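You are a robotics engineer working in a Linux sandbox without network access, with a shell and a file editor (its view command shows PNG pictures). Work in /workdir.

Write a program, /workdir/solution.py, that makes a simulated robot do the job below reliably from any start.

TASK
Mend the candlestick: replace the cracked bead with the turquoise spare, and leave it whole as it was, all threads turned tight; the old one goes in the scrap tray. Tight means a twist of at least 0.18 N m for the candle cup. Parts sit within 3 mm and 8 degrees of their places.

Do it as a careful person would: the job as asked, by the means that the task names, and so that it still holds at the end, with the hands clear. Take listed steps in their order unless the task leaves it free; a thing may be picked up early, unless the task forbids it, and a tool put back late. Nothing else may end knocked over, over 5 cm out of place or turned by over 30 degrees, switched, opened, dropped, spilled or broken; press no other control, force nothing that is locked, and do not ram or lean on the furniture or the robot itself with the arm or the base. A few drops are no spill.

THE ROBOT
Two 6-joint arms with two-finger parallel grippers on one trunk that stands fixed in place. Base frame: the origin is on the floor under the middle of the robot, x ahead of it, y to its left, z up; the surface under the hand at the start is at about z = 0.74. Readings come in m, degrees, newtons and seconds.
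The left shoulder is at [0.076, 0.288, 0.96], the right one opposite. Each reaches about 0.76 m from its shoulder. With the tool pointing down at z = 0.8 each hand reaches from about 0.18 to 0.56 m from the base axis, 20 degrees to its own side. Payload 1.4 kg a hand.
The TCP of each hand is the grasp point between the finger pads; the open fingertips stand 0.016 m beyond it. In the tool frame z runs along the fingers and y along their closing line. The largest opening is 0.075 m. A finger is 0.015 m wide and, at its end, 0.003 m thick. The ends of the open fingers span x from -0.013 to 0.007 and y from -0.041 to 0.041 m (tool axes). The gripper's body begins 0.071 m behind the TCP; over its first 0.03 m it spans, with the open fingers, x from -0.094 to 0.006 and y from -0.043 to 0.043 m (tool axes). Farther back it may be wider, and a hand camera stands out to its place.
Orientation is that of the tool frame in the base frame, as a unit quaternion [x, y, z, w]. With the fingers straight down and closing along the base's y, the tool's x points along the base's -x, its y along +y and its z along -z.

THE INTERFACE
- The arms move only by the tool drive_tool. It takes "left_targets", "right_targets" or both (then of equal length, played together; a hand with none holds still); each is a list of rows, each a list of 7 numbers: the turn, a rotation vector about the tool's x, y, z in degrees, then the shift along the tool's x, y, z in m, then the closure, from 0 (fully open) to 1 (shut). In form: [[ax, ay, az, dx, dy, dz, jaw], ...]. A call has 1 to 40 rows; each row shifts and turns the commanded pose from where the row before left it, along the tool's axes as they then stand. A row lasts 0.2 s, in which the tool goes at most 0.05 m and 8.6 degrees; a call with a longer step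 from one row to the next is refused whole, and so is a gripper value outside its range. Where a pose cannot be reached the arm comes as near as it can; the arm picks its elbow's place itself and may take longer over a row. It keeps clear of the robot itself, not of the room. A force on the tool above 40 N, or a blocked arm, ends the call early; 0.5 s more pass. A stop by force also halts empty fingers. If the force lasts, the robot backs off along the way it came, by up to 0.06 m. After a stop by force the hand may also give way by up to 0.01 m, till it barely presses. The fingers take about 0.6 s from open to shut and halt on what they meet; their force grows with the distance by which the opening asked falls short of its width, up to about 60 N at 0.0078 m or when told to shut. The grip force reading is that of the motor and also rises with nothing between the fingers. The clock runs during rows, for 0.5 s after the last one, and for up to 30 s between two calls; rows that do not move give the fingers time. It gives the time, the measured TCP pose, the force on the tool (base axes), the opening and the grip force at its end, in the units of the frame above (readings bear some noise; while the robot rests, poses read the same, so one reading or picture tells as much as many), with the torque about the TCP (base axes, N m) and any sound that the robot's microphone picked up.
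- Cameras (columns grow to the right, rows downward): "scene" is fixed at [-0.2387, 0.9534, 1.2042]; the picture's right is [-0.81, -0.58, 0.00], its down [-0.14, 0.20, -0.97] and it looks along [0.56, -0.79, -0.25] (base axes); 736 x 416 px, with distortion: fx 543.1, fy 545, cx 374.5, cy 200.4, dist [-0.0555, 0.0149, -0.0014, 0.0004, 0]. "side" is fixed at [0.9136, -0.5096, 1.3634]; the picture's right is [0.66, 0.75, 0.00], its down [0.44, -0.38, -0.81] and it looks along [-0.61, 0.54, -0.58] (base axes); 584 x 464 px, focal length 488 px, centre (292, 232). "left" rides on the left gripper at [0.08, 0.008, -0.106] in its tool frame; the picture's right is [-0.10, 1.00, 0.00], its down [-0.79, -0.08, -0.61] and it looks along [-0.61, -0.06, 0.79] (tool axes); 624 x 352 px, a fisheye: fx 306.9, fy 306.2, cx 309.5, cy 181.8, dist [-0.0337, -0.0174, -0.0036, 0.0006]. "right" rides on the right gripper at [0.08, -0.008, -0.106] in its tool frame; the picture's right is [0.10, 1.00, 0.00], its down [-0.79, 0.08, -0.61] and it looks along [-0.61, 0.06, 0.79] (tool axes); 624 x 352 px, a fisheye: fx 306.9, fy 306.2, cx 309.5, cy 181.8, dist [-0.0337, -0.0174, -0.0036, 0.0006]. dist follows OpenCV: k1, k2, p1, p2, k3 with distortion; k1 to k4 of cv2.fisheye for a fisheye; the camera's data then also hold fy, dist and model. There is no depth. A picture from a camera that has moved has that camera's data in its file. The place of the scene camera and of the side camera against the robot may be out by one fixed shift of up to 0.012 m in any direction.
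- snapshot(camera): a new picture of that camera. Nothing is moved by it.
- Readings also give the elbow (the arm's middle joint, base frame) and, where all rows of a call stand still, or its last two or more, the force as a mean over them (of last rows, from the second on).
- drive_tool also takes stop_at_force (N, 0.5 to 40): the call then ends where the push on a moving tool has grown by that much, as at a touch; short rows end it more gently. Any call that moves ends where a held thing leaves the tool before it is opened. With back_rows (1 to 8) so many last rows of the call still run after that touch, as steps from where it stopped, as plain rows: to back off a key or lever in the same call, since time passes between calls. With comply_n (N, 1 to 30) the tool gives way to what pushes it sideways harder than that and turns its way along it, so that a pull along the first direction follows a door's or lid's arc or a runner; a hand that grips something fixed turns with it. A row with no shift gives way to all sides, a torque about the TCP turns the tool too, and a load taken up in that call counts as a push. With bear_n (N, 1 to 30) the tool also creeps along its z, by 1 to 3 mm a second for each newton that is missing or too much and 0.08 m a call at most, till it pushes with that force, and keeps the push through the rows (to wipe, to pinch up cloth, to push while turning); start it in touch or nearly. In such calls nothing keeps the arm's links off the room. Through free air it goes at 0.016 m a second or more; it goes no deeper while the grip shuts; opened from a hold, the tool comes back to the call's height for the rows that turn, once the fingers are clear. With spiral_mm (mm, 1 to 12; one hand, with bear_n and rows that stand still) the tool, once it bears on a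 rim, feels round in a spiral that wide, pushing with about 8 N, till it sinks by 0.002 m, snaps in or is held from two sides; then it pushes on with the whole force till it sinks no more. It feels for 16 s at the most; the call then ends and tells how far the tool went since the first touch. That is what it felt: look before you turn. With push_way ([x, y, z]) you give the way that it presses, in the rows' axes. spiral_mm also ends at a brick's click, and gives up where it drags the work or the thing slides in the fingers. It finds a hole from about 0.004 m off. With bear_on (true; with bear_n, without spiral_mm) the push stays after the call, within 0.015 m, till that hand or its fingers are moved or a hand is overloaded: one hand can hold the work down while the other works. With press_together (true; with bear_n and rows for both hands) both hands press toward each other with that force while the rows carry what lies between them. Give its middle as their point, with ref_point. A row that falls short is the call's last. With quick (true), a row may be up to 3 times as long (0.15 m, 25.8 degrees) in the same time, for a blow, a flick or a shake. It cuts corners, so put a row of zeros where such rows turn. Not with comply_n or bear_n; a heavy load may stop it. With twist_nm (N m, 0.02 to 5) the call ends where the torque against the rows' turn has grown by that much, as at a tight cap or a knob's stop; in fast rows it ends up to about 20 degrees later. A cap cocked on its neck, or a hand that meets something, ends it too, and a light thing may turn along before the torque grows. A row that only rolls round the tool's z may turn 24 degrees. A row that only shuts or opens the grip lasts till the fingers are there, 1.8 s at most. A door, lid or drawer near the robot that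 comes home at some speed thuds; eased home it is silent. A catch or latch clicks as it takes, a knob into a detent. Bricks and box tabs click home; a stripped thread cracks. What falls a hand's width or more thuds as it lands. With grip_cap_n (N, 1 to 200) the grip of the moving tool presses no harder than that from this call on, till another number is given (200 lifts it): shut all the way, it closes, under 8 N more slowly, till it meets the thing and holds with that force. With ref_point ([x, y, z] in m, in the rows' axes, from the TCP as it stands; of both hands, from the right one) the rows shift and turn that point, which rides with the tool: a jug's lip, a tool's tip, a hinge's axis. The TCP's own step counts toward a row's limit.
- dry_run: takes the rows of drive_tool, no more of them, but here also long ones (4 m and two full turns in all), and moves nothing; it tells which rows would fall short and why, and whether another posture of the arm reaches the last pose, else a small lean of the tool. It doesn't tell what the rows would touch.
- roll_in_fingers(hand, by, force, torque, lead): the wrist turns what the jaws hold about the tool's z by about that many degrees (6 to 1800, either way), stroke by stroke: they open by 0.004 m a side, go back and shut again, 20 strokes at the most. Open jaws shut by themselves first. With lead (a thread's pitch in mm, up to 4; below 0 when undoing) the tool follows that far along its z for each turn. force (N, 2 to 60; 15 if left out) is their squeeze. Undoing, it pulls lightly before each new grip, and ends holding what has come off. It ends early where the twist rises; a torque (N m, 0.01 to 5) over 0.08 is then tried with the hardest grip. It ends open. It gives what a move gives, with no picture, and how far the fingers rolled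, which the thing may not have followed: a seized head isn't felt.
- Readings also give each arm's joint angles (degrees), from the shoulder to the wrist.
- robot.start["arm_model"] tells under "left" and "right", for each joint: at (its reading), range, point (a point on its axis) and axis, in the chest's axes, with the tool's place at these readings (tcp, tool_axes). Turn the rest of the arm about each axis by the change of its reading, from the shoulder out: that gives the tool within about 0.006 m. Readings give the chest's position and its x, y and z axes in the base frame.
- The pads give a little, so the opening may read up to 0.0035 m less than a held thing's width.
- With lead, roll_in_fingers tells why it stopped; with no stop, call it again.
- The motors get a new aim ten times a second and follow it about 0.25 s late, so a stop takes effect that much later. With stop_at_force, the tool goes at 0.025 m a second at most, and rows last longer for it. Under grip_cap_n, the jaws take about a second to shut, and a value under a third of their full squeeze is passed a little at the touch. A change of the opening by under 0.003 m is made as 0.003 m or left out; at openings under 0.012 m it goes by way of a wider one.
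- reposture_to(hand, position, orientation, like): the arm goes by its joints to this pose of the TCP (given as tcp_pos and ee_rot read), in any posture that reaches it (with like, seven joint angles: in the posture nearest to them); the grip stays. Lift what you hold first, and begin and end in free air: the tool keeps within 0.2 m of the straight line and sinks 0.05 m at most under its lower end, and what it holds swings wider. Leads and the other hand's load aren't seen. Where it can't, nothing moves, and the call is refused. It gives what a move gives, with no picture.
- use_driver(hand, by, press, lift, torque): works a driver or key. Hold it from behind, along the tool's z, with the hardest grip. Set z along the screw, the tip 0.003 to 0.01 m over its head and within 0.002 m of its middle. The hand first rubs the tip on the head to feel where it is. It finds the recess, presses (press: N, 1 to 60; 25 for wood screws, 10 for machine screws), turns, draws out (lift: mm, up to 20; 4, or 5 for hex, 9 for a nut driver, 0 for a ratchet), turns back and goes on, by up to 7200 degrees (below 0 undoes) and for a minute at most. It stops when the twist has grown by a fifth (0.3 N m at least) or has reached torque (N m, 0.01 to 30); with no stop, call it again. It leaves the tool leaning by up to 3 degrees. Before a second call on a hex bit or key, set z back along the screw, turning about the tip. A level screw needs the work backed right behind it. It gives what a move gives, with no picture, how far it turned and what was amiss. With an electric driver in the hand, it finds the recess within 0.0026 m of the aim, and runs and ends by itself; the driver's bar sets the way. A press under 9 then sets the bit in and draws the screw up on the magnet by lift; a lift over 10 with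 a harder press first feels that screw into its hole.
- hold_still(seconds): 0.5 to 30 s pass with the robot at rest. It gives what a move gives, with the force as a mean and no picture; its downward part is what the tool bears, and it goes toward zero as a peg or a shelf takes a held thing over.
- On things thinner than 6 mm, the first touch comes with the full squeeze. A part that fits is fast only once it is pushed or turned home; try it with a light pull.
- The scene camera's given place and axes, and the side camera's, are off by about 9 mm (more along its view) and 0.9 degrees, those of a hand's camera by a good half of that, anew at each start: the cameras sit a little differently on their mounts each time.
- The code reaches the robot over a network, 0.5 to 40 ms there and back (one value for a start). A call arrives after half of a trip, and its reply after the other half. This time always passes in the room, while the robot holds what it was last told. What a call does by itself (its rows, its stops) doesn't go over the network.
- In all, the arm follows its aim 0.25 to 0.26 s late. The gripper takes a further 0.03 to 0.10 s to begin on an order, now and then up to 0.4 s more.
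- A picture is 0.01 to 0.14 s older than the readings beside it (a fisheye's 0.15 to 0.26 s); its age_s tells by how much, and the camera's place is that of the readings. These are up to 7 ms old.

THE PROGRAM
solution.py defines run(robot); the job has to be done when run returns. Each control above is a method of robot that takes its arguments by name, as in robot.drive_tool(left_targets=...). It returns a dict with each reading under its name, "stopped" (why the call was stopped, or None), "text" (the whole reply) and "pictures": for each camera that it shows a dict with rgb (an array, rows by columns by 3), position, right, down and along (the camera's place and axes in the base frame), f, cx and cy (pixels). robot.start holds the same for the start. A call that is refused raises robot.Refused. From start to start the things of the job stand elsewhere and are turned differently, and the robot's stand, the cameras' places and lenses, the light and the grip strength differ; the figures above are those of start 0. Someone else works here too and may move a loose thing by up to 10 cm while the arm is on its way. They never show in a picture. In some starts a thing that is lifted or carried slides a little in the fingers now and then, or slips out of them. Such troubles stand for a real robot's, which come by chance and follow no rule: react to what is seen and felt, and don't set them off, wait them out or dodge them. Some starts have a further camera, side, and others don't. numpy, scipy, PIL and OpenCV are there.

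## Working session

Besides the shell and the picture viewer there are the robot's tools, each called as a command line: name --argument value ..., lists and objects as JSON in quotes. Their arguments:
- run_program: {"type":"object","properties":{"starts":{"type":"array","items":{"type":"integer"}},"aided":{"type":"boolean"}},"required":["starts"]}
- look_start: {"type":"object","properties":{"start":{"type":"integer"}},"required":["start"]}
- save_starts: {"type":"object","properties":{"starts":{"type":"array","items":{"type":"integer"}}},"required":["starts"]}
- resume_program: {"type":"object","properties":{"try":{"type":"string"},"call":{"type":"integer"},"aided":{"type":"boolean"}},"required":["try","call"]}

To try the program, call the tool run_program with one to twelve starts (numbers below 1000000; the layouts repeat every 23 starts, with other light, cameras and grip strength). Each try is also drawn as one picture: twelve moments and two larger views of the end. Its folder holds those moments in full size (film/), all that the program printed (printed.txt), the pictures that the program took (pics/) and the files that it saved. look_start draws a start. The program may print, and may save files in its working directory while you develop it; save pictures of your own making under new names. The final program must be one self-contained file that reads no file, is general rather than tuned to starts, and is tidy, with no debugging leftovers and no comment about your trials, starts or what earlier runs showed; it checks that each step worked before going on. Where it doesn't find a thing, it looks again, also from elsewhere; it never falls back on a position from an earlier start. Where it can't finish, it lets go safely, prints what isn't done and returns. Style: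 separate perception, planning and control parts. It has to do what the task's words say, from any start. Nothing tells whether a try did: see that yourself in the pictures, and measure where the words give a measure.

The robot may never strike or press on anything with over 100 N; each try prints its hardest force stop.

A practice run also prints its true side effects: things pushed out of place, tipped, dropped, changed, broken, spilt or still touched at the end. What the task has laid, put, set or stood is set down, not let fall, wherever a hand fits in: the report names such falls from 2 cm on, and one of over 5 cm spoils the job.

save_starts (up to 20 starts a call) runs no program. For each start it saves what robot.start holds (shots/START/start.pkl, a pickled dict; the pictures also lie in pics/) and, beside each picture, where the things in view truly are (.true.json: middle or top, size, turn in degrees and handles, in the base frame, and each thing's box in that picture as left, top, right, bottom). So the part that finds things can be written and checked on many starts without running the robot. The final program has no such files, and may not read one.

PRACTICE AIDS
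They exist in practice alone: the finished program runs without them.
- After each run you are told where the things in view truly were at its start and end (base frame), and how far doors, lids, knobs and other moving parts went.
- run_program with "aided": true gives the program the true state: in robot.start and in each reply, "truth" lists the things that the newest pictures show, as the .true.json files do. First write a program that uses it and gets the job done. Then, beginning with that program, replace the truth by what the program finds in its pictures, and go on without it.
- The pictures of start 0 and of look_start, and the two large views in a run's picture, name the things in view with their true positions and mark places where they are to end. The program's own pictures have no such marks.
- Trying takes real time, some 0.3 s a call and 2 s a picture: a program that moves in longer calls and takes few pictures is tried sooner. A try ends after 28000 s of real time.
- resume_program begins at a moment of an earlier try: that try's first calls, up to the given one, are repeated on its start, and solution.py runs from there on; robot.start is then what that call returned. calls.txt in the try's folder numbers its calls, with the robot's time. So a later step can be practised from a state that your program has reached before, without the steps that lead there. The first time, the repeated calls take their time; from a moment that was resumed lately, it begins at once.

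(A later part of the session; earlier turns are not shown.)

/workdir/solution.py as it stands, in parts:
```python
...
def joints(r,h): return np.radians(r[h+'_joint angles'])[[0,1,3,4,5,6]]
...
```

View /workdir/pics/z.png

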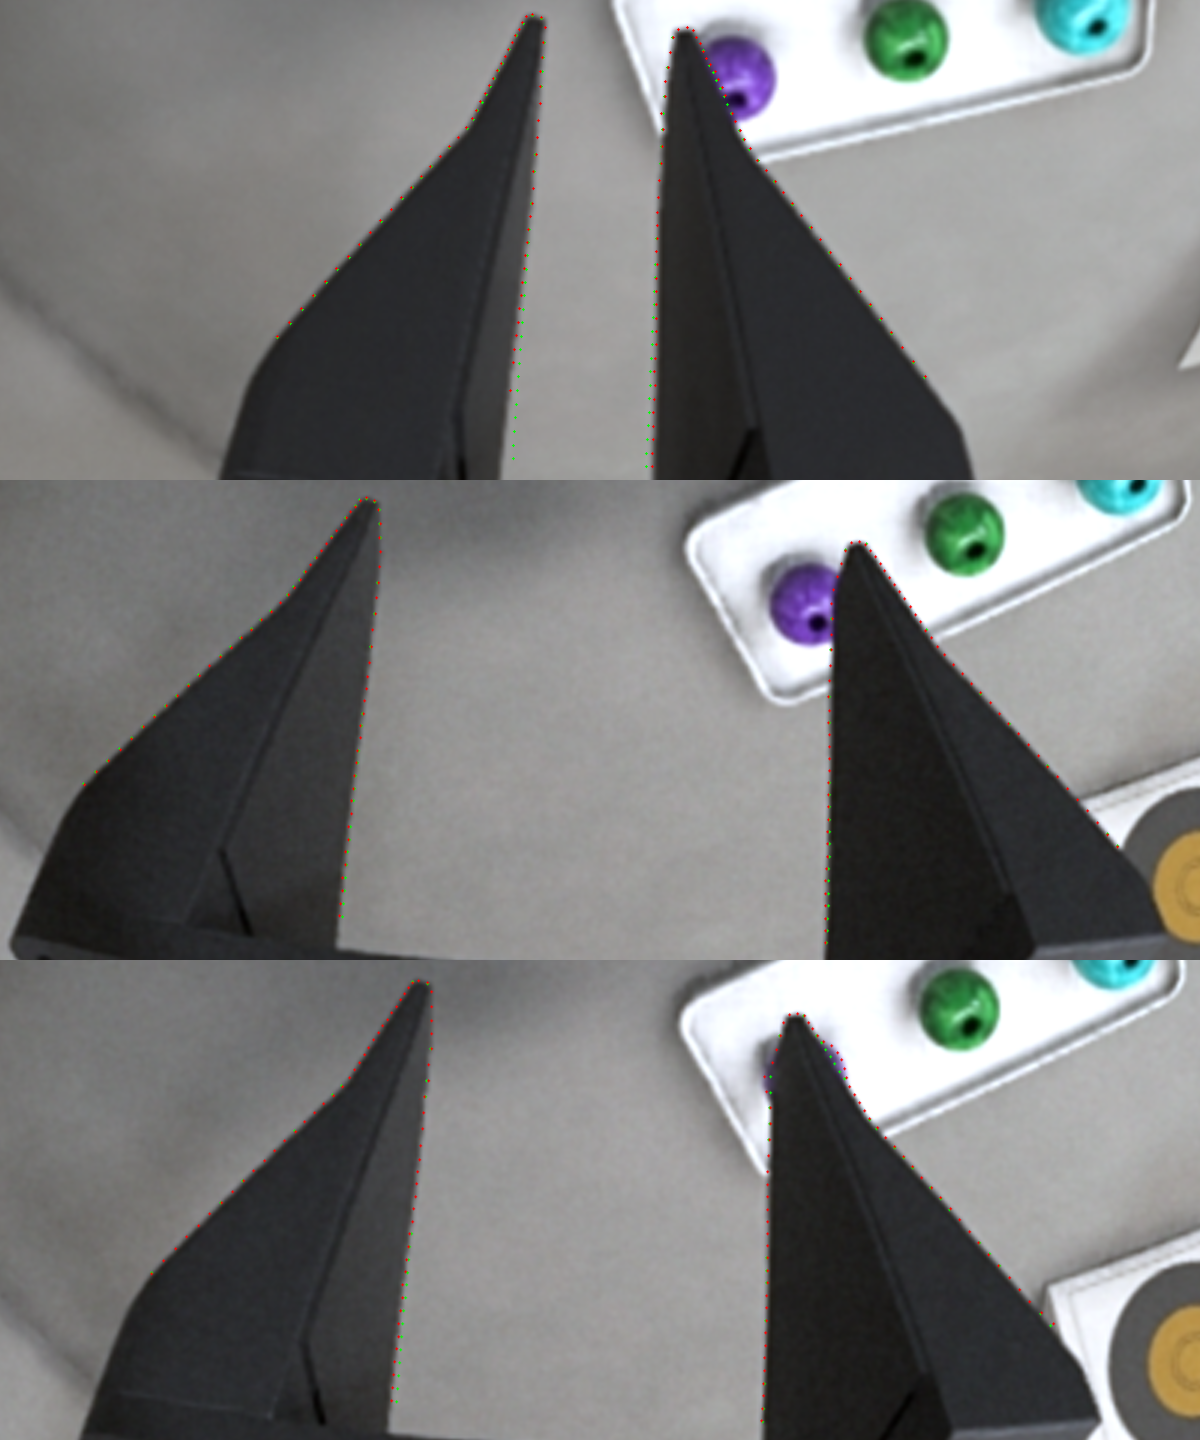

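```bash
mkdir -p /workdir/src && cd /workdir && cat > src/a_base.py <<'E'
"""Mend the candlestick: swap its cracked bead for the turquoise spare.

The file has four parts: the shapes of the things, perception (contour fits in the
pictures), planning (arm model, calibration, clearance) and control (arm moves and the job).
Lengths are in metres and angles in radians unless a name or comment says otherwise.
"""
from collections import namedtuple

import cv2
import numpy as np
from scipy.spatial.transform import Rotation

MM = 1e-3
DEG = np.pi / 180
UP = np.array([0.0, 0.0, 1.0])
TABLE_Z = 0.74          # rough height of the table; calibration refines it
MAX_OPENING = 0.075


class Trouble(Exception):
    """A step could not be done."""


def rot(vector):
    return Rotation.from_rotvec(vector).as_matrix()


def rot_log(matrix):
    return Rotation.from_matrix(matrix).as_rotvec()


def frame(position, rotation=np.eye(3)):
    pose = np.eye(4)
    pose[:3, :3], pose[:3, 3] = rotation, position
    return pose


def inverse(pose):
    return frame(-pose[:3, :3].T @ pose[:3, 3], pose[:3, :3].T)


def apply(pose, points):
    return points @ pose[:3, :3].T + pose[:3, 3]


def turn_about(point, vector):
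    rotation = rot(vector)
    return frame(point - rotation @ point, rotation)


def unit(vectors):
    return vectors / (np.linalg.norm(vectors, axis=-1, keepdims=True) + 1e-12)


def ramp(value, zero, one):
    return np.clip((value - zero) / (one - zero), 0, 1)


def heading(angle):
    return np.array([np.cos(angle), np.sin(angle), 0.0])


def flat_distance(a, b):
    return np.linalg.norm((np.asarray(a) - b)[..., :2], axis=-1)


def angle_between(a, b):
    return np.arccos(np.clip(unit(a) @ unit(b), -1, 1))


# ======================================================================================
# Shapes
# ======================================================================================

RING = np.linspace(0, 2 * np.pi, 72, endpoint=False)


def rings(profile):
    """Points of the surface that a profile of (radius, height) pairs sweeps round z."""
    r, z = np.asarray(profile, float).T
    return np.stack([np.outer(r, np.cos(RING)), np.outer(r, np.sin(RING)),
                     np.outer(z, np.ones_like(RING))], -1).reshape(-1, 3)


def ball_profile(diameter, height):
    z = diameter / 2 * np.sin(np.linspace(-1, 1, 13) * np.arcsin(height / diameter))
    return np.c_[np.sqrt(diameter ** 2 / 4 - z ** 2), z + height / 2]


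class Part:
    """A convex turned part. Its frame lies in the middle of its underside; sizes come in mm."""

    def __init__(self, name, profile, colour, seat, hole=None):
        profile = np.array(profile, float) * MM
        self.name, self.colour = name, colour
        self.seat = seat * MM                       # height of its underside in the candlestick
        self.radius, self.height = profile.max(0)
        self.surface = rings(profile)
        self.hole = None if hole is None else rings([np.array(hole) * MM])


FOOT = Part("foot", [(49, 0), (50, 1), (50, 20), (48, 22)], "dark", 0)
COLLAR = Part("collar", [(22, 0), (20, 5), (12, 12)], "brass", 22)
SPACER = Part("brass spacer", [(12, 0), (14, 4), (14, 8), (12, 12)], "brass", 34)
GLOBE = Part("lapis globe", ball_profile(44, 37), "blue", 46)
CRACKED = Part("cracked bead", ball_profile(36, 30), "teal", 83, (4, 29))
SPARE = Part("turquoise spare", ball_profile(36, 30), "teal", 83, (4, 29))
RONDELLE = Part("rondelle", [(11, 0), (13.5, 3), (14.5, 7), (13.5, 11), (11, 14)], "pale", 113, (4, 14))
PAN = Part("drip pan", [(12, 0), (28, 3), (28, 12)], "brass", 127, (4, 12))
CUP = Part("candle cup", [(10, 0), (13.5, 3), (14, 18), (14, 34)], "brass", 139, (11, 34))
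STEM = [FOOT, COLLAR, SPACER, GLOBE]
ROD_TOP = 148 * MM

# Outline of one finger as its camera sees it, from the outer heel over the tip to the inner
# heel (tool axes; y counts from the pad).
FINGER = MM * np.array([[7.7, 22.7, -50.6], [7.5, 7.5, -13.6], [7.4, 2.7, 14.1], [6.7, 0, 14.0],
                        [-3.8, 0, 13.9], [-16.5, 0, 0.6], [-38.5, 0, -33.2]])
FINGER_HEEL = MM * np.array([[8, 27, -57], [8, 29, -68], [8, -1, -68], [-60, -1, -68]])
FINGER_REACH = 16 * MM

E
cat > src/b_see.py <<'E'

# ======================================================================================
# Perception
# ======================================================================================

Fit = namedtuple("Fit", "pose pivot information score count")


class Picture:
    """A camera picture, white-balanced on the grey surroundings, with its lens."""

    def __init__(self, data):
        self.height, self.width = data["rgb"].shape[:2]
        self.focal = np.array([data["f"], data.get("fy", data["f"])])
        self.centre = np.array([data["cx"], data["cy"]])
        self.dist = np.array(data.get("dist", np.zeros(5)), float)
        self.fisheye = data.get("model") == "fisheye"
        axes = Rotation.from_matrix(np.c_[data["right"], data["down"], data["along"]])
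        self.pose = frame(data["position"], axes.as_matrix())   # refined later for hand cameras
        self.hidden = np.zeros((self.height, self.width), np.uint8)
        rgb = data["rgb"].astype(np.float32)
        coarse = cv2.GaussianBlur(rgb, (0, 0), 2)[::4, ::4].reshape(-1, 3)
        level = coarse.mean(1)
        grey = coarse[(level > 0.3 * np.percentile(level, 90)) & (np.ptp(coarse, axis=1) < 0.35 * level)]
        rgb /= np.median(grey if len(grey) else coarse, axis=0) + 1e-3
        self.colours = cv2.GaussianBlur(rgb, (0, 0), 0.6)
        self.linear = cv2.GaussianBlur(rgb ** 2.2, (0, 0), 0.6)
        self.maps = {}

    def project(self, points, pose=None):
        """Pixels of points; pose is the camera's in the points' frame."""
        p = apply(inverse(self.pose if pose is None else pose), points)
        if self.fisheye:
            radius = np.hypot(p[..., 0], p[..., 1]) + 1e-12
            angle = np.arctan2(radius, p[..., 2])
            bent = angle * np.polyval([*self.dist[::-1], 1], np.minimum(angle, 1.3) ** 2)
            return self.centre + self.focal * p[..., :2] * (bent / radius)[..., None]
        depth = np.maximum(p[..., 2], 1e-3)
        x, y = p[..., 0] / depth, p[..., 1] / depth
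        r2 = np.minimum(x * x + y * y, 2.0)
        k1, k2, p1, p2, k3 = self.dist
        gain = np.polyval([k3, k2, k1, 1], r2)
        return self.centre + self.focal * np.stack([x * gain + 2 * p1 * x * y + p2 * (r2 + 2 * x * x),
                                                    y * gain + 2 * p2 * x * y + p1 * (r2 + 2 * y * y)], -1)

    def on_plane(self, pixels, z):
        """Where the rays through these pixels meet the level plane at height z (NaN if nowhere)."""
        matrix = np.array([[self.focal[0], 0, self.centre[0]], [0, self.focal[1], self.centre[1]], [0, 0, 1]])
        undistort = cv2.fisheye.undistortPoints if self.fisheye else cv2.undistortPoints
        flat = undistort(np.asarray(pixels, float).reshape(-1, 1, 2), matrix, self.dist)[:, 0]
        rays = unit(np.c_[flat, np.ones(len(flat))]) @ self.pose[:3, :3].T
        fall = np.where(rays[:, 2] < -0.05, rays[:, 2], np.nan)
        return self.pose[:3, 3] + rays * ((z - self.pose[2, 3]) / fall)[:, None]

    def shows(self, pixels):
        """Which pixels lie in the picture and aren't hidden by the hand."""
        inside = np.all((pixels > 4) & (pixels < [self.width - 5, self.height - 5]), axis=-1)
        column, row = np.round(pixels[inside]).astype(int).T
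        inside[inside] = self.hidden[row, column] == 0
        return inside

    def likeness(self, colour):
        """For each pixel, how much it looks like this colour (0 to 1)."""
        if colour not in self.maps:
            image = cv2.GaussianBlur(self.colours, (0, 0), 0.8)
            r, g, b = np.moveaxis(image / (image.max(2, keepdims=True) + 0.12), 2, 0)
            self.maps[colour] = {
                "brass": lambda: ramp(np.minimum(r - b, 2.5 * (g - b)), 0.12, 0.4),
                "blue": lambda: ramp(b - np.maximum(r, g), 0.08, 0.3),
                "teal": lambda: ramp(np.minimum(g - r, 2 * (b - r)), 0.1, 0.35) * ramp(g - 0.55 * b, 0, 0.15),
                "red": lambda: ramp(r - np.maximum(g, b), 0.25, 0.45) * ramp(g - b, 0.25, 0.12),
                "pale": lambda: ramp(np.ptp([r, g, b], axis=0), 0.3, 0.12),
                "dark": lambda: ramp(image.mean(2), 1.6, 0),
            }[colour]().astype(np.float32)
        return self.maps[colour]


def sample(image, pixels):
    grid = pixels.reshape(len(pixels), -1, 2).astype(np.float32)
    values = cv2.remap(image, grid[..., 0], grid[..., 1], cv2.INTER_LINEAR, borderMode=cv2.BORDER_REPLICATE)
    return values.reshape(pixels.shape[:-1] + image.shape[2:])


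def paint(mask, polygon, margin):
    corners = [np.round(np.clip(polygon, -3000, 3000) * 8).astype(np.int32)]
    cv2.fillPoly(mask, corners, 1, shift=3)
    cv2.polylines(mask, corners, True, 1, 2 * margin, shift=3)


def find_edges(picture, pixels, normals, colour, reach):
    """Along each normal, the offset (px) and quality of the edge where this colour ends."""
    steps = np.arange(-reach - 3, reach + 3.1, 0.5)
    across = np.c_[-normals[:, 1], normals[:, 0]]
    grid = (pixels[:, None, None] + steps[:, None, None] * normals[:, None, None]
            + np.array([-1, 0, 1])[:, None] * across[:, None, None])
    steps = steps[6:-6]

    def slopes(image):
        values = sample(image, grid).mean(2)
        return values[:, 8:-4] - values[:, 4:-8]

    slope = slopes(picture.colours)
    light = slope.mean(2)
    strength = np.sqrt(light ** 2 + 4 * ((slope - light[..., None]) ** 2).mean(2))
    likeness = sample(picture.likeness(colour), grid).mean(2)
    if colour == "dark":
        strength, gate = np.maximum(light, 0), ramp(likeness[:, 2:-10] - likeness[:, 10:-2], 0, 0.12)
    elif colour == "pale":
        gate = likeness[:, 1:-11]
    else:
        gate = ramp(likeness[:, 1:-11] - likeness[:, 11:-1], 0.1, 0.6)
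    peak = np.zeros(strength.shape, bool)
    peak[:, 1:-1] = (strength[:, 1:-1] >= strength[:, :-2]) & (strength[:, 1:-1] > strength[:, 2:])
    quality = gate * ramp(strength, 0.03, 0.15) * peak
    rows = np.arange(len(pixels))
    best = np.argmax(quality * np.sqrt(strength) * np.exp(-(steps / reach) ** 2), axis=1)

    # Blur is symmetric in linear light, and hue isn't misled by shadows: refine there.
    slope = slopes(picture.linear)
    change = slope[rows, best]
    if colour not in ("dark", "pale"):
        change = change - 0.95 * change.mean(1, keepdims=True)
    strength = np.einsum("nkc,nc->nk", slope, change)
    near = np.abs(np.arange(len(steps)) - best[:, None]) <= 2
    top = np.clip(np.argmax(np.where(near, strength, -np.inf), axis=1), 1, len(steps) - 2)
    a, b, c = (strength[rows, top + k] for k in (-1, 0, 1))
    return steps[top] + 0.25 * np.clip((a - c) / np.minimum(a - 2 * b + c, -1e-9), -1, 1), quality[rows, best]


def robust_step(jacobian, offsets, quality, reach, prior, pull):
    """One outlier-proof least-squares step; also gives its information and the residuals."""
    step = np.zeros(jacobian.shape[1])
    for widen in (3, 3, 1, 1, 1, 1, 1):
        residuals = offsets - jacobian @ step
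        weights = 0.3 * quality / (1 + (residuals / (widen * max(0.5, reach / 5))) ** 2) ** 1.5
        information = jacobian.T @ (jacobian * weights[:, None])
        step = np.linalg.solve(information + prior, jacobian.T @ (weights * offsets) + prior @ pull)
    return step, information, offsets - jacobian @ step


def silhouette(picture, points, camera):
    """Evenly spaced outline points of a convex body: in its frame, as pixels, and their normals."""
    rays = points - camera[:3, 3]
    ahead = unit(rays.mean(0))
    right = unit(np.cross(camera[:3, 1], ahead))
    flat = np.c_[rays @ right, rays @ np.cross(ahead, right)] / (rays @ ahead)[:, None]
    hull = cv2.convexHull((flat * 1000).astype(np.float32), returnPoints=False)[:, 0]
    hull = np.r_[hull, hull[0]]
    length = np.r_[0, np.cumsum(np.linalg.norm(np.diff(flat[hull], axis=0), axis=1))]
    spots = np.linspace(0, length[-1], int(np.clip(length[-1] * picture.focal[0] / 2.5, 16, 160)), endpoint=False)
    outline = np.stack([np.interp(spots, length, points[hull, k]) for k in range(3)], 1)
    pixels = picture.project(outline, camera)
    normals = unit(np.roll(pixels, -1, 0) - np.roll(pixels, 1, 0))[:, ::-1] * [1, -1]
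    return outline, pixels, normals * np.sign(np.sum(normals * (pixels - pixels.mean(0))))


def visible_contours(picture, parts, camera):
    """The unhidden outline pieces of one part, or of several stacked as in the candlestick."""
    covered = np.zeros_like(picture.hidden)
    eye = camera[2, 3] + parts[0].seat
    pieces = []
    for part in sorted(parts, key=lambda p: max(p.seat - eye, eye - p.seat - p.height)):
        lift = UP * (part.seat - parts[0].seat)
        curves = [(*silhouette(picture, part.surface + lift, camera), part.colour)]
        if part is parts[-1] and part.hole is not None and eye > part.seat + part.height + 0.02:
            curves.append((*silhouette(picture, part.hole + lift, camera), "dark"))
        for points, pixels, normals, colour in curves:
            seen = picture.shows(pixels)
            column, row = np.round(pixels[seen]).astype(int).T
            seen[seen] = covered[row, column] == 0
            if seen.any():
                pieces.append((points[seen], pixels[seen], normals[seen], colour))
        paint(covered, curves[0][1], 2)
    return pieces


def pose_offset(pose, other, pivot):
    """Shift of the pivot and lean of the axis that take one pose of a turned body to another."""
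    relative = inverse(pose) @ other
    return np.r_[apply(relative, pivot) - pivot, -relative[1, 2], relative[0, 2]]


def fit_parts(picture, parts, guess, reach=10, lean=1 * DEG, rise=3 * MM, shift=0.03):
    """Fit the parts' outlines to the picture. Lean, rise and shift say how sure the guess is."""
    pivot = UP * (parts[-1].seat + parts[-1].height - parts[0].seat) / 2
    prior = np.diag(np.array([shift, shift, rise, lean, lean]) ** -2.0)
    pose = guess

    def nudged(step):
        return pose @ frame(step[:3]) @ turn_about(pivot, [step[3], step[4], 0])

    for span in [s for s in (24, 20, 16, 16, 12, 10, 8, 6, 4) if s <= reach] + [3, 3, 2.5, 2.5]:
        pieces = visible_contours(picture, parts, inverse(pose) @ picture.pose)
        if not pieces:
            return Fit(guess, pivot, np.zeros((5, 5)), 0.0, 0)
        points, pixels, normals = (np.vstack([piece[k] for piece in pieces]) for k in range(3))
        offsets, quality = np.hstack([find_edges(picture, *piece[1:], span) for piece in pieces])
        jacobian = np.stack([np.sum((picture.project(apply(nudged(d), points)) - pixels) * normals, 1)
                             for d in np.eye(5) * 1e-5], 1) / 1e-5
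        step, information, residuals = robust_step(jacobian, offsets, quality, span, prior,
                                                   pose_offset(pose, guess, pivot))
        pose = nudged(step)
    support = quality * (np.abs(residuals) < 1)
    return Fit(pose, pivot, information, support.mean(), support.sum())


def finger_outline(opening):
    """Points along both fingers' outlines and the outlines' directions there (tool frame)."""
    points, directions = [], []
    for side in (1, -1):
        corners = (FINGER + [0, opening / 2, 0]) * [1, side, 1]
        for a, b in zip(corners, corners[1:]):
            count = max(2, int(np.linalg.norm(b - a) / (2 * MM)))
            points += [a + (b - a) * (k + 0.5) / count for k in range(count)]
            directions += [(b - a) * side] * count
    return np.array(points), np.array(directions)


def fit_mount(shots, guess):
    """The hand camera's pose in the tool frame, from (picture, opening) pairs; and the fit's score."""
    prior = np.diag(np.array([5 * MM] * 3 + [0.5 * DEG] * 3) ** -2.0)

    def mount(x):
        return frame(guess[:3, 3] + x[:3], rot(x[3:]) @ guess[:3, :3])

    def refine(x):
        for reach in (20, 16, 12, 8, 6, 4, 3, 3):
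            jacobians, edges = [], []
            for picture, opening in shots:
                points, directions = finger_outline(opening)
                pixels = picture.project(points, mount(x))
                normals = unit(picture.project(points + directions * 0.01, mount(x)) - pixels)[:, ::-1] * [-1, 1]
                edges.append(find_edges(picture, pixels, normals, "dark", reach))
                jacobians.append(np.stack([np.sum((picture.project(points, mount(x + d)) - pixels) * normals, 1)
                                           for d in np.eye(6) * 1e-5], 1) / 1e-5)
            offsets, quality = np.hstack(edges)
            step, _, residuals = robust_step(np.vstack(jacobians), offsets, quality, reach, prior, -x)
            x = x + step
        return mount(x), np.mean(quality * (np.abs(residuals) < 0.7))

    starts = [np.zeros(6)] + [sign * 6 * MM * axis for axis in np.eye(6)[:3] for sign in (1, -1)]
    return max(map(refine, starts), key=lambda result: result[1])


def hide_hand(picture, mount, opening):
    """Mark the fingers, the gripper's body and the lens's black corners as hidden."""
    picture.hidden[:] = 1
    cv2.circle(picture.hidden, tuple(np.round(picture.centre).astype(int)), int(picture.focal[0] * 0.98), 0, -1)
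    for side in (1, -1):
        corners = (np.vstack([FINGER, FINGER_HEEL[::-1]]) + [0, opening / 2, 0]) * [1, side, 1]
        edge = np.vstack([np.linspace(a, b, 5) for a, b in zip(corners, np.roll(corners, -1, 0))])
        paint(picture.hidden, picture.project(edge, mount), 3)
    rack = picture.project(np.linspace([8 * MM, -0.06, -0.064], [8 * MM, 0.06, -0.064], 15), mount)
    paint(picture.hidden, np.vstack([rack, rack[::-1] + [0, 200]]), 3)


def blobs(picture, colour, least=20):
    """The pixels of each patch of this colour, largest first."""
    mask = (picture.likeness(colour) > 0.55) & (picture.hidden == 0)
    _, labels, stats, _ = cv2.connectedComponentsWithStats(mask.astype(np.uint8))
    order = np.argsort(-stats[1:, cv2.CC_STAT_AREA])[:12] + 1
    return [np.argwhere(labels == k)[:, ::-1].astype(float) for k in order if stats[k, cv2.CC_STAT_AREA] >= least]


def blob_places(picture, part, floor_z, smallest=0.6):
    """Places on the plane floor_z where a patch has the colour and about the size of this part."""
    places = []
    for pixels in blobs(picture, part.colour):
        middle, radius = cv2.minEnclosingCircle(pixels.astype(np.float32))
        place = picture.on_plane(middle, floor_z + part.height / 2)[0]
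        size = radius * np.linalg.norm(place - picture.pose[:3, 3]) / picture.focal[0] / part.radius
        if smallest < size < 1.6:
            places.append(place - UP * part.height / 2)
    return places


def find_candlestick(picture, parts, table_z, doubt):
    """The best fit of the stacked parts anywhere on the table; doubt is that of the camera's angles."""
    fits = []
    for place in blob_places(picture, GLOBE, table_z + GLOBE.seat):
        guess = frame(place - UP * GLOBE.seat)
        fit = fit_parts(picture, parts, guess, 16, doubt, 3 * MM + 0.3 * doubt)
        standing = abs(fit.pose[2, 3] - table_z) < 0.01 + 0.6 * doubt
        if standing and angle_between(fit.pose[:3, 2], UP) < 2 * DEG + 3 * doubt and fit.score > 0.4:
            fits.append(fit)
    return max(fits, key=lambda fit: fit.count, default=None)

E
cat > src/c_plan.py <<'E'

# ======================================================================================
# Planning
# ======================================================================================

JOINTS = [0, 1, 3, 4, 5, 6]     # the entries of a joint reading that really move
POINTING_DOWN = np.diag([-1.0, 1.0, -1.0])


def attitude(yaw, tilt):
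    """Tool axes with the fingers closing level, pointing down and by tilt toward the heading yaw."""
    return rot(UP * yaw) @ rot([0, -tilt, 0]) @ POINTING_DOWN


class Chain:
    """An arm's kinematics, with the errors by which the real tool differs from the readings."""

    # Spread of: joint zeros, skew of each axis, sag per N m of load, and play of each joint.
    SPREAD = np.r_[[3 * DEG] * 6, [1 * DEG] * 3, [0.35 * DEG] * 15,
                   [0.15 * DEG] * 3, [1.5 * DEG] * 3, [0.04 * DEG] * 6]
    USUAL = np.r_[np.zeros(30), DEG * np.array([0.11, 0.02, 0.02, 0.04, 0.08, 0.04])]

    def __init__(self, model, chest, errors=None):
        self.model, self.chest = model, chest
        self.axes = unit(np.array(model["axis"], float)[JOINTS]) @ chest[:3, :3].T
        self.points = apply(chest, np.array(model["point"])[JOINTS])
        self.zero = np.radians(model["at"])[JOINTS]
        self.limits = np.radians(model["range"])[JOINTS].T
        self.home = chest @ frame(model["tcp"], Rotation.from_matrix(np.array(model["tool_axes"]).T).as_matrix())
        self.errors = np.zeros(len(self.SPREAD)) if errors is None else errors
        self.skews = [turn_about(p, v) for p, v in zip(self.points, self.errors[6:24].reshape(6, 3))]
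        self.base = self.points[0]

    def with_errors(self, errors):
        return Chain(self.model, self.chest, errors)

    def links(self, q):
        """The tool's pose, and each joint's axis and place."""
        pose, axes, points = np.eye(4), [], []
        for turn, skew, axis, point in zip(rot(self.axes * (q - self.zero)[:, None]), self.skews,
                                           self.axes, self.points):
            pose = pose @ skew
            axes.append(pose[:3, :3] @ axis)
            points.append(apply(pose, point))
            pose = pose @ frame(point - turn @ point, turn)
        return pose @ self.home, np.array(axes), np.array(points)

    def forward(self, q, slack=0.0):
        """The tool's pose and Jacobian; slack (-1 to 1) is the side to which each joint last pushed."""
        q = q + self.errors[:6] - self.errors[30:] * slack
        pose, axes, points = self.links(q)
        if self.errors[24:30].any():
            middles = np.vstack([(points[1:4] + points[2:5]) / 2, points[5], apply(pose, np.array([-0.04, 0, -0.09]))])
            weights = 9.81 * np.array([1.4, 1.0, 0.45, 0.4, 0.6]) * (np.arange(5) >= np.arange(6)[:, None] - 1)
            levers = weights @ middles - weights.sum(1)[:, None] * points
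            pose, axes, points = self.links(q + self.errors[24:30] * np.sum(axes * np.cross(UP, levers), 1))
        return pose, np.vstack([np.cross(axes, pose[:3, 3] - points).T, axes.T])

    def solve(self, goal, seed, slack=0.0, margin=0.0):
        """Joint angles near the seed that put the tool at the goal, or None."""
        q = seed
        for _ in range(25):
            pose, jacobian = self.forward(q, slack)
            error = np.r_[goal[:3, 3] - pose[:3, 3], rot_log(goal[:3, :3] @ pose[:3, :3].T)]
            if np.abs(error).max() < 2e-6:
                return q if self.room(q) >= margin else None
            step = np.linalg.solve(jacobian.T @ jacobian + 1e-6 * np.eye(6), jacobian.T @ error)
            q = q + step * min(1.0, 0.5 / np.abs(step).max())
            q[2] = max(q[2], 16 * DEG)
        return None

    def room(self, q):
        """The angle left to the nearest joint limit, or to a nearly straight elbow."""
        return min(np.min(q - self.limits[0]), np.min(self.limits[1] - q), q[2] - 26 * DEG)

    def bearing(self, place):
        return np.arctan2(place[1] - self.base[1], place[0] - self.base[0])

    def posture(self, goal, margin=3 * DEG):
        """Joint angles for a tool pose, in the arm's usual posture, or None."""
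        bearing = self.bearing(goal[:3, 3])
        side = rot(-UP * bearing) @ goal[:3, 1]
        seed = np.radians([0, 20, 95, 50, 90, 0])
        seed[0] = bearing * np.sign(self.axes[0, 2])
        seed[5] = np.arctan2(side[0], side[1]) * np.sign(self.axes[0, 2])
        return self.solve(goal, seed, margin=margin)


def calibrate(chain, mount, sightings, foot):
    """Estimate the arm's errors and the candlestick's place from (q, slack, fit in camera axes)."""
    spread = np.r_[Chain.SPREAD, 0.05, 0.05, 0.015]
    usual = np.r_[Chain.USUAL, foot[:2], TABLE_Z]
    floor = np.diag(np.array([0.5 * MM] * 3 + [0.15 * DEG] * 2) ** 2)
    whiteners = [np.linalg.cholesky(np.linalg.inv(np.linalg.inv(fit.information + np.eye(5)) + floor)).T
                 for _, _, fit in sightings]

    def residuals(x):
        trial = chain.with_errors(x[:-3])
        return np.concatenate([w @ pose_offset(trial.forward(q, slack)[0] @ mount @ fit.pose, frame(x[-3:]), fit.pivot)
                               for w, (q, slack, fit) in zip(whiteners, sightings)])

    x = np.r_[chain.errors, foot]
    for round_ in range(4):
        r = residuals(x)
        if round_ < 2:
            jacobian = np.stack([residuals(x + d) - r for d in np.diag(spread) * 1e-3], 1) / 1e-3
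        weights = np.repeat(1 / (1 + (round_ > 0) * np.mean(r.reshape(-1, 5) ** 2, axis=1) / 4), 5)
        x = x - spread * np.linalg.solve(jacobian.T @ (jacobian * weights[:, None]) + np.eye(len(x)),
                                         jacobian.T @ (weights * r) + (x - usual) / spread)
    return chain.with_errors(x[:-3]), x[-3:]

E
cat > src/d_arm.py <<'E'

# ======================================================================================
# Control: one arm
# ======================================================================================

class Stopped(Trouble):
    """The robot ended a move early."""


class Arm:
    """Moves one arm in calibrated coordinates and makes up for the friction in its joints."""

    def __init__(self, robot, side):
        self.robot, self.side = robot, side
        chest = frame(np.round(robot.start["chest position"], 3), np.array(robot.start["chest axes"]).T)
        self.nominal = Chain(robot.start["arm_model"][side], chest)
        self.chain = self.nominal.with_errors(Chain.USUAL)
        self.mount = None                   # the camera's pose in the tool frame, once measured
        self.table_z = TABLE_Z
        self.jaw = 0.0
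        self.slack = np.zeros(6)
        self.band = DEG * np.array([0.33, 0.9, 0.75, 0.45, 0.38, 0.45])     # how far a joint trails its command
        self.sag = DEG * np.array([0, 0.2, 0, 0, 0, 0])                     # the middle of that dead band
        self.read(robot.start)
        self.command = self.q
        self.in_step = False                # whether self.command is known to be the robot's

    def read(self, reply):
        value = lambda name: reply[f"{self.side}_{name}"]
        pose = frame(value("tcp_pos"), Rotation.from_quat(value("ee_rot")).as_matrix())
        coarse = np.radians(value("joint angles"))[JOINTS]
        model, jacobian = self.nominal.forward(coarse)
        weights = 1 / np.array([0.1 * MM] * 3 + [0.05 * DEG] * 3)
        error = weights * np.r_[pose[:3, 3] - model[:3, 3], rot_log(pose[:3, :3] @ model[:3, :3].T)]
        jacobian = jacobian * weights[:, None]
        self.q = coarse + np.linalg.solve(jacobian.T @ jacobian + np.eye(6) / (0.04 * DEG) ** 2, jacobian.T @ error)
        self.opening, self.squeeze = value("grip_width"), value("gripper_force")
        self.force, self.torque = np.array(value("contact_force")), np.array(value("wrist_torque"))

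    @property
    def pose(self):
        return self.chain.forward(self.q, self.slack)[0]

    @property
    def position(self):
        return self.pose[:3, 3]

    def synchronise(self):
        """Set the robot's commanded pose to where the arm stands."""
        self.command = np.clip(self.q - self.sag, self.nominal.limits[0] + DEG, self.nominal.limits[1] - DEG)
        pose = self.nominal.forward(self.command)[0]
        like = np.zeros(7)
        like[JOINTS] = np.degrees(self.command)
        self.read(self.robot.reposture_to(hand=self.side, position=pose[:3, 3].tolist(), like=like.tolist(),
                                          orientation=Rotation.from_matrix(pose[:3, :3]).as_quat().tolist()))
        self.in_step = True

    def send(self, commands, jaws=None, **options):
        """Play commanded joint angles, one set a row."""
        if not self.in_step:
            self.synchronise()
        commands = np.clip(commands, self.nominal.limits[0] + 0.3 * DEG, self.nominal.limits[1] - 0.3 * DEG)
        jaws = [self.jaw] * len(commands) if jaws is None else jaws
        rows, last = [], self.nominal.forward(self.command)[0]
        for q, jaw in zip(commands, jaws):
            pose = self.nominal.forward(q)[0]
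            step = inverse(last) @ pose
            turn, shift = rot_log(step[:3, :3]), step[:3, 3]
            pieces = int(max(np.linalg.norm(turn) / (8.4 * DEG), np.linalg.norm(shift) / 0.048)) + 1
            rows += [[*np.degrees(turn / pieces), *(rot(-turn * k / pieces) @ shift / pieces), jaw]
                     for k in range(pieces)]
            last = pose
        self.command, self.jaw = commands[-1], jaws[-1]
        for first in range(0, len(rows), 40):
            reply = self.robot.drive_tool(**{f"{self.side}_targets": np.array(rows[first:first + 40]).tolist()}, **options)
            self.read(reply)
            if reply["stopped"] or "out of reach" in reply["text"]:
                self.in_step = False
                raise Stopped(reply["stopped"] or "a pose is out of reach")

    def follow(self, path, jaws=None, learn=True, **options):
        """Run through joint angles, leading each joint by its dead band in the way it moves."""
        path = np.array(path)
        start = self.q
        steps = np.diff(np.vstack([start, path]), axis=0)
        lead = np.zeros_like(path)
        for k, step in enumerate(steps):
            lead[k] = np.clip((lead[k - 1] if k else 0) + step / (0.1 * DEG), -1, 1)
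        commands = list(path + lead * self.band - self.sag)
        commands += [commands[-1]] * 2 + [path[-1] + 0.3 * lead[-1] * self.band - self.sag]
        self.send(commands, None if jaws is None else list(jaws) + [jaws[-1]] * 3, **options)
        for step in list(steps[:-1]) + [steps[-1] + self.q - path[-1]]:
            self.slack = np.clip(self.slack + step / Chain.USUAL[30:], -1, 1)
        if learn:
            miss = np.clip(self.q - path[-1], -0.5 * DEG, 0.5 * DEG) * (np.abs(path[-1] - start) > 0.3 * DEG)
            self.sag = self.sag + 0.2 * miss
            self.band = np.clip(self.band - 0.2 * miss * lead[-1], 0.1 * DEG, 1.6 * DEG)

    def line(self, goal, stride=0.025, swing=6 * DEG):
        """Joint angles along the straight way from the present pose to the goal."""
        start = self.pose
        shift, turn = goal[:3, 3] - start[:3, 3], rot_log(goal[:3, :3] @ start[:3, :3].T)
        count = int(max(np.linalg.norm(shift) / stride, np.linalg.norm(turn) / swing)) + 1
        return self.trace([frame(start[:3, 3] + s * shift, rot(s * turn) @ start[:3, :3])
                           for s in np.arange(1, count + 1) / count])

    def trace(self, poses):
        path, q, slack = [], self.q, self.slack
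        for pose in poses:
            reached = self.chain.solve(pose, q, slack)
            if reached is None:
                raise Trouble(f"the {self.side} arm can't reach {np.round(pose[:3, 3], 3)}")
            slack = np.clip(slack + (reached - q) / Chain.USUAL[30:], -1, 1)
            q = reached
            path.append(q)
        return path

    def swing_to(self, q):
        """Go to joint angles by the shortest joint move."""
        count = int(np.max(np.abs(q - self.q) / (DEG * np.array([4, 4, 6, 7, 7, 8])))) + 2
        ease = np.sin(np.arange(1, count + 1) / count * np.pi / 2)
        self.follow(self.q + np.outer((np.arange(1, count + 1) / count + ease) / 2, q - self.q))

    def move(self, goal, stride=0.025, **options):
        self.follow(self.line(goal, stride), **options)

    def settle(self, goal, sideways=0.5 * MM, upward=1.2 * MM, tries=8):
        """Creep up to the goal; the last millimetres are made by the wrist, which sticks least."""
        for _ in range(tries):
            pose, jacobian = self.chain.forward(self.q, self.slack)
            error = goal[:3, 3] - pose[:3, 3]
            lean = np.linalg.norm(rot_log(goal[:3, :3] @ pose[:3, :3].T))
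            if abs(error[2]) > upward or np.linalg.norm(error) > 4 * MM or lean > 1.3 * DEG:
                self.move(goal)
            elif np.linalg.norm(error[:2]) > sideways:
                q = self.q.copy()
                q[3:5] += np.linalg.solve(jacobian[:2, 3:5], error[:2])
                self.follow([q])
            else:
                return True
        return False

    def set_opening(self, opening):
        self.send([self.command] * 2, [1 - min(opening, MAX_OPENING) / MAX_OPENING] * 2)

    def grip(self, force):
        self.send([self.command] * 4, [1.0] * 4, grip_cap_n=force)

    def snapshot(self):
        """A picture from this hand's camera, placed by the calibrated model."""
        picture = Picture(self.robot.snapshot(camera=self.side)["pictures"][self.side])
        if self.mount is not None:
            picture.pose = self.pose @ self.mount
            hide_hand(picture, self.mount, self.opening)
        return picture

E
cat > dev/e3.py <<'E'
import pickle
np.set_printoptions(precision=2,suppress=True,linewidth=200)
def prepare(arm,foot,FULL):
    ch=arm.chain;b=ch.bearing(foot);u=heading(b);S=[];shots=[]
    def view(yaw,tilt,back,z):
        for t in range(tilt,45,3):
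            q=arm.chain.posture(frame([*(foot-heading(b+yaw*DEG)*back)[:2],z],attitude(b+yaw*DEG,t*DEG)))
            if q is not None: arm.swing_to(q);return True
    view(0,15,.12,1.0)
    for w in(.075,.05,.025):
        arm.set_opening(w);arm.send([arm.command]);p=arm.snapshot();shots.append((p,arm.opening))
    arm.mount,sc=fit_mount(shots,inverse(arm.nominal.forward(arm.q)[0])@p.pose);print('mount',sc,arm.mount[:3,3]*1e3)
    arm.set_opening(.075)
    for i,v in enumerate([(0,15,.12,1.0),(0,12,.04,.97),(50,12,.03,.96),(-50,12,.03,.96),(-20,15,.15,.88),(25,10,.15,.84),(0,12,.02,.95)]):
        if not view(*v): continue
        p=arm.snapshot();f=find_candlestick(p,FULL,arm.table_z,4*DEG if i==0 else 1.5*DEG)
        if f is None: print('miss',v);continue
        print(v,round(f.score,2),(apply(f.pose,f.pivot)-f.pivot-foot)*1e3,np.degrees(f.pose[:2,2]))
        S.append((arm.q,arm.slack,f._replace(pose=inverse(p.pose)@f.pose)))
        arm.chain,foot=calibrate(arm.chain,arm.mount,S,foot);arm.table_z=foot[2]
    print('foot',foot*1e3,np.degrees(arm.chain.errors[:9]))
    return foot
def save(name,arm,**k):
    d=dict(arm.__dict__);d.pop('robot');d['chain']=arm.chain.errors;d['nominal']=(arm.nominal.model,arm.nominal.chest);pickle.dump((d,k),open(name,'wb'))
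def load(robot,name):
    d,k=pickle.load(open(name,'rb'));a=Arm.__new__(Arm);a.__dict__=d;a.robot=robot;a.nominal=Chain(*d['nominal']);a.chain=a.nominal.with_errors(d['chain']);return a,k
FULL=STEM+[CRACKED,RONDELLE,PAN,CUP]
def truth(robot,cam='side'):
    T={t['name']:t for t in robot.snapshot(camera=cam)['truth'] if 'centre' in t}
    return ' | '.join(f"{n.split()[-1]} {T[n]['centre']} y{T[n].get('yaw')} t{T[n].get('tilt')}" for n in('candlestick foot','drip pan','candle cup') if n in T)
E
cat > dev/e3b.py <<'E'
def run(robot):
    arm=Arm(robot,'right');foot=np.array([t for t in robot.start['truth'] if t['name']=='candlestick foot'][0]['centre']);foot[2]=.74
    foot=prepare(arm,foot,FULL);b=arm.chain.bearing(foot);rng=np.random.default_rng(0)
    n=[0];s0=arm.send
    def send(*a,**k): n[0]+=1;return s0(*a,**k)
    arm.send=send
    for k in range(8):
        G=frame(foot+UP*.215+rng.uniform(-1,1,3)*[.01,.01,.005],attitude(b,14*DEG));n[0]=0
        arm.move(G);e0=(arm.position-G[:3,3])*1e3;ok=arm.settle(G)
        p=arm.snapshot();f=fit_parts(p,FULL,frame(foot),6,.4*DEG,1.5*MM)
        print('first',e0,'settle',ok,n[0],(arm.position-G[:3,3])*1e3,'seen',(apply(f.pose,UP*.15)-UP*.15-foot)*1e3,round(f.score,2),arm.slack)
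    print(np.degrees(arm.band),np.degrees(arm.sag))
    del arm.send
    save('a.pkl',arm,foot=foot);print(truth(robot))
E
cat src/*.py dev/e3.py dev/e3b.py > solution.py
```

```text
(no output)
```

run_program --starts '[8,10]' --aided true

```text
start 8: the program crashed; ended at 27 s after 23 calls; force stops 0; side effects: none; picture: runs/005_start8/film.png
truly, at the start (base frame, m): candlestick foot middle [0.359, -0.183, 0.814], turned 74.0 degrees; brass spacer middle [0.359, -0.183, 0.78], turned 74.0 degrees; lapis globe middle [0.359, -0.183, 0.804], turned 74.0 degrees; turquoise spare middle [0.398, -0.309, 0.759], turned 82.0 degrees; howlite rondelle middle [0.359, -0.183, 0.86], turned 74.0 degrees; drip pan middle [0.359, -0.183, 0.873], turned 74.0 degrees; candle cup middle [0.359, -0.183, 0.896], turned 74.0 degrees; cracked bead middle [0.359, -0.183, 0.838], turned 74.0 degrees; scrap tray top [0.343, 0.11, 0.744], turned -76.0 degrees; malachite spare middle [0.389, -0.372, 0.756], turned 82.0 degrees; spares dish middle [0.39, -0.368, 0.746], turned -98.0 degrees; amethyst spare middle [0.38, -0.432, 0.756], turned 82.0 degrees; scrap tray middle [0.343, 0.11, 0.755], turned -76.0 degrees; polishing cloth middle [0.53, 0.45, 0.758], its own corners [[0.582, 0.526, 0.741], [0.531, 0.533, 0.748], [0.507, 0.356, 0.741], [0.613, 0.436, 0.753]], 29% lying open
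truly, at the end (base frame, m): candlestick foot middle [0.359, -0.183, 0.814], turned 74.0 degrees; brass spacer middle [0.359, -0.183, 0.78], turned 74.0 degrees; lapis globe middle [0.359, -0.183, 0.804], turned 74.0 degrees; turquoise spare middle [0.398, -0.309, 0.759], turned 82.0 degrees; howlite rondelle middle [0.359, -0.183, 0.86], turned 74.0 degrees; drip pan middle [0.359, -0.183, 0.873], turned 74.0 degrees; candle cup middle [0.359, -0.183, 0.896], turned 74.0 degrees; cracked bead middle [0.359, -0.183, 0.838], turned 74.0 degrees; scrap tray top [0.343, 0.11, 0.744], turned -76.0 degrees; malachite spare middle [0.389, -0.372, 0.756], turned 82.0 degrees; spares dish middle [0.39, -0.368, 0.746], turned -98.0 degrees; amethyst spare middle [0.38, -0.432, 0.756], turned 82.0 degrees; scrap tray middle [0.343, 0.11, 0.755], turned -76.0 degrees; polishing cloth middle [0.53, 0.45, 0.758], its own corners [[0.582, 0.526, 0.741], [0.531, 0.533, 0.748], [0.507, 0.356, 0.741], [0.613, 0.436, 0.753]], 29% lying open
mount 0.8430058160885459 [  75.96   -6.06 -102.78]
(0, 15, 0.12, 1.0) 0.8 [-6.95 -2.42 -6.98] [3.14 0.85]
(0, 12, 0.04, 0.97) 0.72 [ 1.08 -1.2  -0.12] [ 0.   -0.09]
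(50, 12, 0.03, 0.96) 0.68 [-0.18  0.2   0.14] [-0.55  0.24]
(-50, 12, 0.03, 0.96) 0.65 [ 0.35  1.43 -0.58] [ 0.26 -0.85]
(-20, 15, 0.15, 0.88) 0.74 [ 1.59  0.69 -0.69] [ 0.62 -0.2 ]
Traceback (most recent call last):
  File "solution.py", line 707, in run
    foot=prepare(arm,foot,FULL);b=arm.chain.bearing(foot);rng=np.random.default_rng(0)
  File "solution.py", line 689, in prepare
    if not view(*v): continue
           ~~~~^^^^
  File "solution.py", line 682, in view
    if q is not None: arm.swing_to(q);return True
                      ~~~~~~~~~~~~^^^
  File "solution.py", line 640, in swing_to
    self.follow(self.q + np.outer((np.arange(1, count + 1) / count + ease) / 2, q - self.q))
    ~~~~~~~~~~~^^^^^^^^^^^^^^^^^^^^^^^^^^^^^^^^^^^^^^^^^^^^^^^^^^^^^^^^^^^^^^^^^^^^^^^^^^^^^
  File "solution.py", line 609, in follow
    self.send(commands, None if jaws is None else list(jaws) + [jaws[-1]] * 3, **options)
    ~~~~~~~~~^^^^^^^^^^^^^^^^^^^^^^^^^^^^^^^^^^^^^^^^^^^^^^^^^^^^^^^^^^^^^^^^^^^^^^^^^^^^
  File "solution.py", line 597, in send
    raise Stopped(reply["stopped"] or "a pose is out of reach")
<run_path>.Stopped: a pose is out of reach

start 10: the program ran to its end; ended at 88 s after 75 calls; force stops 0; side effects: none; picture: runs/005_start10/film.png
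truly, at the start (base frame, m): candlestick foot middle [0.474, -0.112, 0.814], turned 50.0 degrees; brass spacer middle [0.474, -0.112, 0.78], turned 50.0 degrees; lapis globe middle [0.474, -0.112, 0.804], turned 50.0 degrees; turquoise spare middle [0.382, -0.258, 0.759], turned 95.0 degrees; howlite rondelle middle [0.474, -0.112, 0.86], turned 50.0 degrees; drip pan middle [0.474, -0.112, 0.873], turned 50.0 degrees; candle cup middle [0.474, -0.112, 0.896], turned 50.0 degrees; cracked bead middle [0.474, -0.112, 0.838], turned 50.0 degrees; scrap tray top [0.391, 0.233, 0.744], turned -81.0 degrees; scrap tray middle [0.391, 0.233, 0.755], turned -81.0 degrees; malachite spare middle [0.388, -0.321, 0.756], turned 95.0 degrees; spares dish middle [0.388, -0.317, 0.746], turned -85.0 degrees; amethyst spare middle [0.394, -0.381, 0.756], turned 95.0 degrees; polishing cloth middle [0.53, 0.5, 0.758], its own corners [[0.582, 0.576, 0.741], [0.531, 0.583, 0.748], [0.507, 0.406, 0.741], [0.613, 0.486, 0.753]], 29% lying open
truly, at the end (base frame, m): candlestick foot middle [0.474, -0.112, 0.814], turned 50.0 degrees; brass spacer middle [0.474, -0.112, 0.78], turned 50.0 degrees; lapis globe middle [0.474, -0.112, 0.804], turned 50.0 degrees; turquoise spare middle [0.382, -0.258, 0.759], turned 95.0 degrees; howlite rondelle middle [0.474, -0.112, 0.86], turned 50.0 degrees; drip pan middle [0.474, -0.112, 0.873], turned 50.0 degrees; candle cup middle [0.474, -0.112, 0.896], turned 50.0 degrees; cracked bead middle [0.474, -0.112, 0.838], turned 50.0 degrees; scrap tray top [0.391, 0.233, 0.744], turned -81.0 degrees; candlestick leaflet middle [0.693, -0.095, 0.873], turned -96.0 degrees; malachite spare middle [0.388, -0.321, 0.756], turned 95.0 degrees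; scrap tray middle [0.391, 0.233, 0.755], turned -81.0 degrees; spares dish middle [0.388, -0.317, 0.746], turned -85.0 degrees; amethyst spare middle [0.394, -0.381, 0.756], turned 95.0 degrees; polishing cloth middle [0.53, 0.5, 0.758], its own corners [[0.582, 0.576, 0.741], [0.531, 0.583, 0.748], [0.507, 0.406, 0.741], [0.613, 0.486, 0.753]], 29% lying open
mount 0.8460907075874274 [  79.86  -11.12 -108.1 ]
(0, 15, 0.12, 1.0) 0.8 [9.08 5.59 8.86] [-1.64 -0.37]
(0, 12, 0.04, 0.97) 0.73 [-0.95  1.33 -2.17] [-0.37 -0.28]
(50, 12, 0.03, 0.96) 0.7 [-0.15  0.33 -0.09] [-0.77  0.31]
(-50, 12, 0.03, 0.96) 0.7 [ 0.31 -0.35 -0.51] [ 0.44 -0.78]
(-20, 15, 0.15, 0.88) 0.81 [-1.67  0.07  2.  ] [ 0.59 -0.32]
(25, 10, 0.15, 0.84) 0.77 [ 0.04  0.75 -1.38] [0.1  0.73]
(0, 12, 0.02, 0.95) 0.7 [ 1.07  0.45 -0.7 ] [ 0.09 -0.08]
foot [ 459.94 -110.01  746.77] [ 0.01 -0.96  1.2   2.39 -1.14 -0.49 -0.36 -1.31  0.  ]
first [-0.54  0.68  1.28] settle True 5 [ 0.3  -0.07  0.09] seen [ 0.81  1.04 -0.14] 0.66 [ 1.  -1.  -1.   1.   1.  -0.9]
first [-3.47 -0.61 -1.48] settle True 5 [-0.14 -0.2   0.22] seen [ 0.87  0.16 -0.55] 0.68 [ 0.62 -1.    1.   -1.   -1.    0.53]
first [0.58 1.78 1.24] settle True 3 [-0.24 -0.08  1.12] seen [ 0.73 -0.37 -0.19] 0.63 [-0.55  1.   -1.    1.   -0.95 -1.  ]
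first [-0.43 -0.33  0.08] settle True 2 [0.14 0.19 0.39] seen [-0.3  -0.52  0.6 ] 0.6 [-1.    1.   -1.   -1.   -1.    0.55]
first [ 0.36 -1.19 -2.79] settle False 9 [-0.28 -0.43 -1.11] seen [ 0.22  0.21 -0.08] 0.66 [-0.36 -0.91  0.06 -1.   -0.44 -0.43]
first [-0.31 -0.34 -2.47] settle False 9 [-0.15 -0.36  1.51] seen [ 0.11  0.67 -0.35] 0.66 [ 0.71  0.37  0.18 -1.    1.   -0.77]
first [-0.3   1.16 -2.42] settle True 5 [ 0.16 -0.13 -0.14] seen [ 0.55  0.07 -0.4 ] 0.67 [ 0.29 -1.   -1.    1.    1.   -1.  ]
first [-0.03 -0.7  -0.58] settle True 2 [ 0.36 -0.31 -0.76] seen [-0.04  0.36 -0.57] 0.68 [ 0.06 -1.    1.   -1.   -1.    1.  ]
[0.26 1.02 0.45 0.37 0.43 0.37] [ 0.01  0.09  0.32 -0.07  0.05  0.02]
foot [0.474, -0.112, 0.814] y50.0 t0 | pan [0.474, -0.112, 0.873] y50.0 t0 | cup [0.474, -0.112, 0.896] y50.0 t0
```

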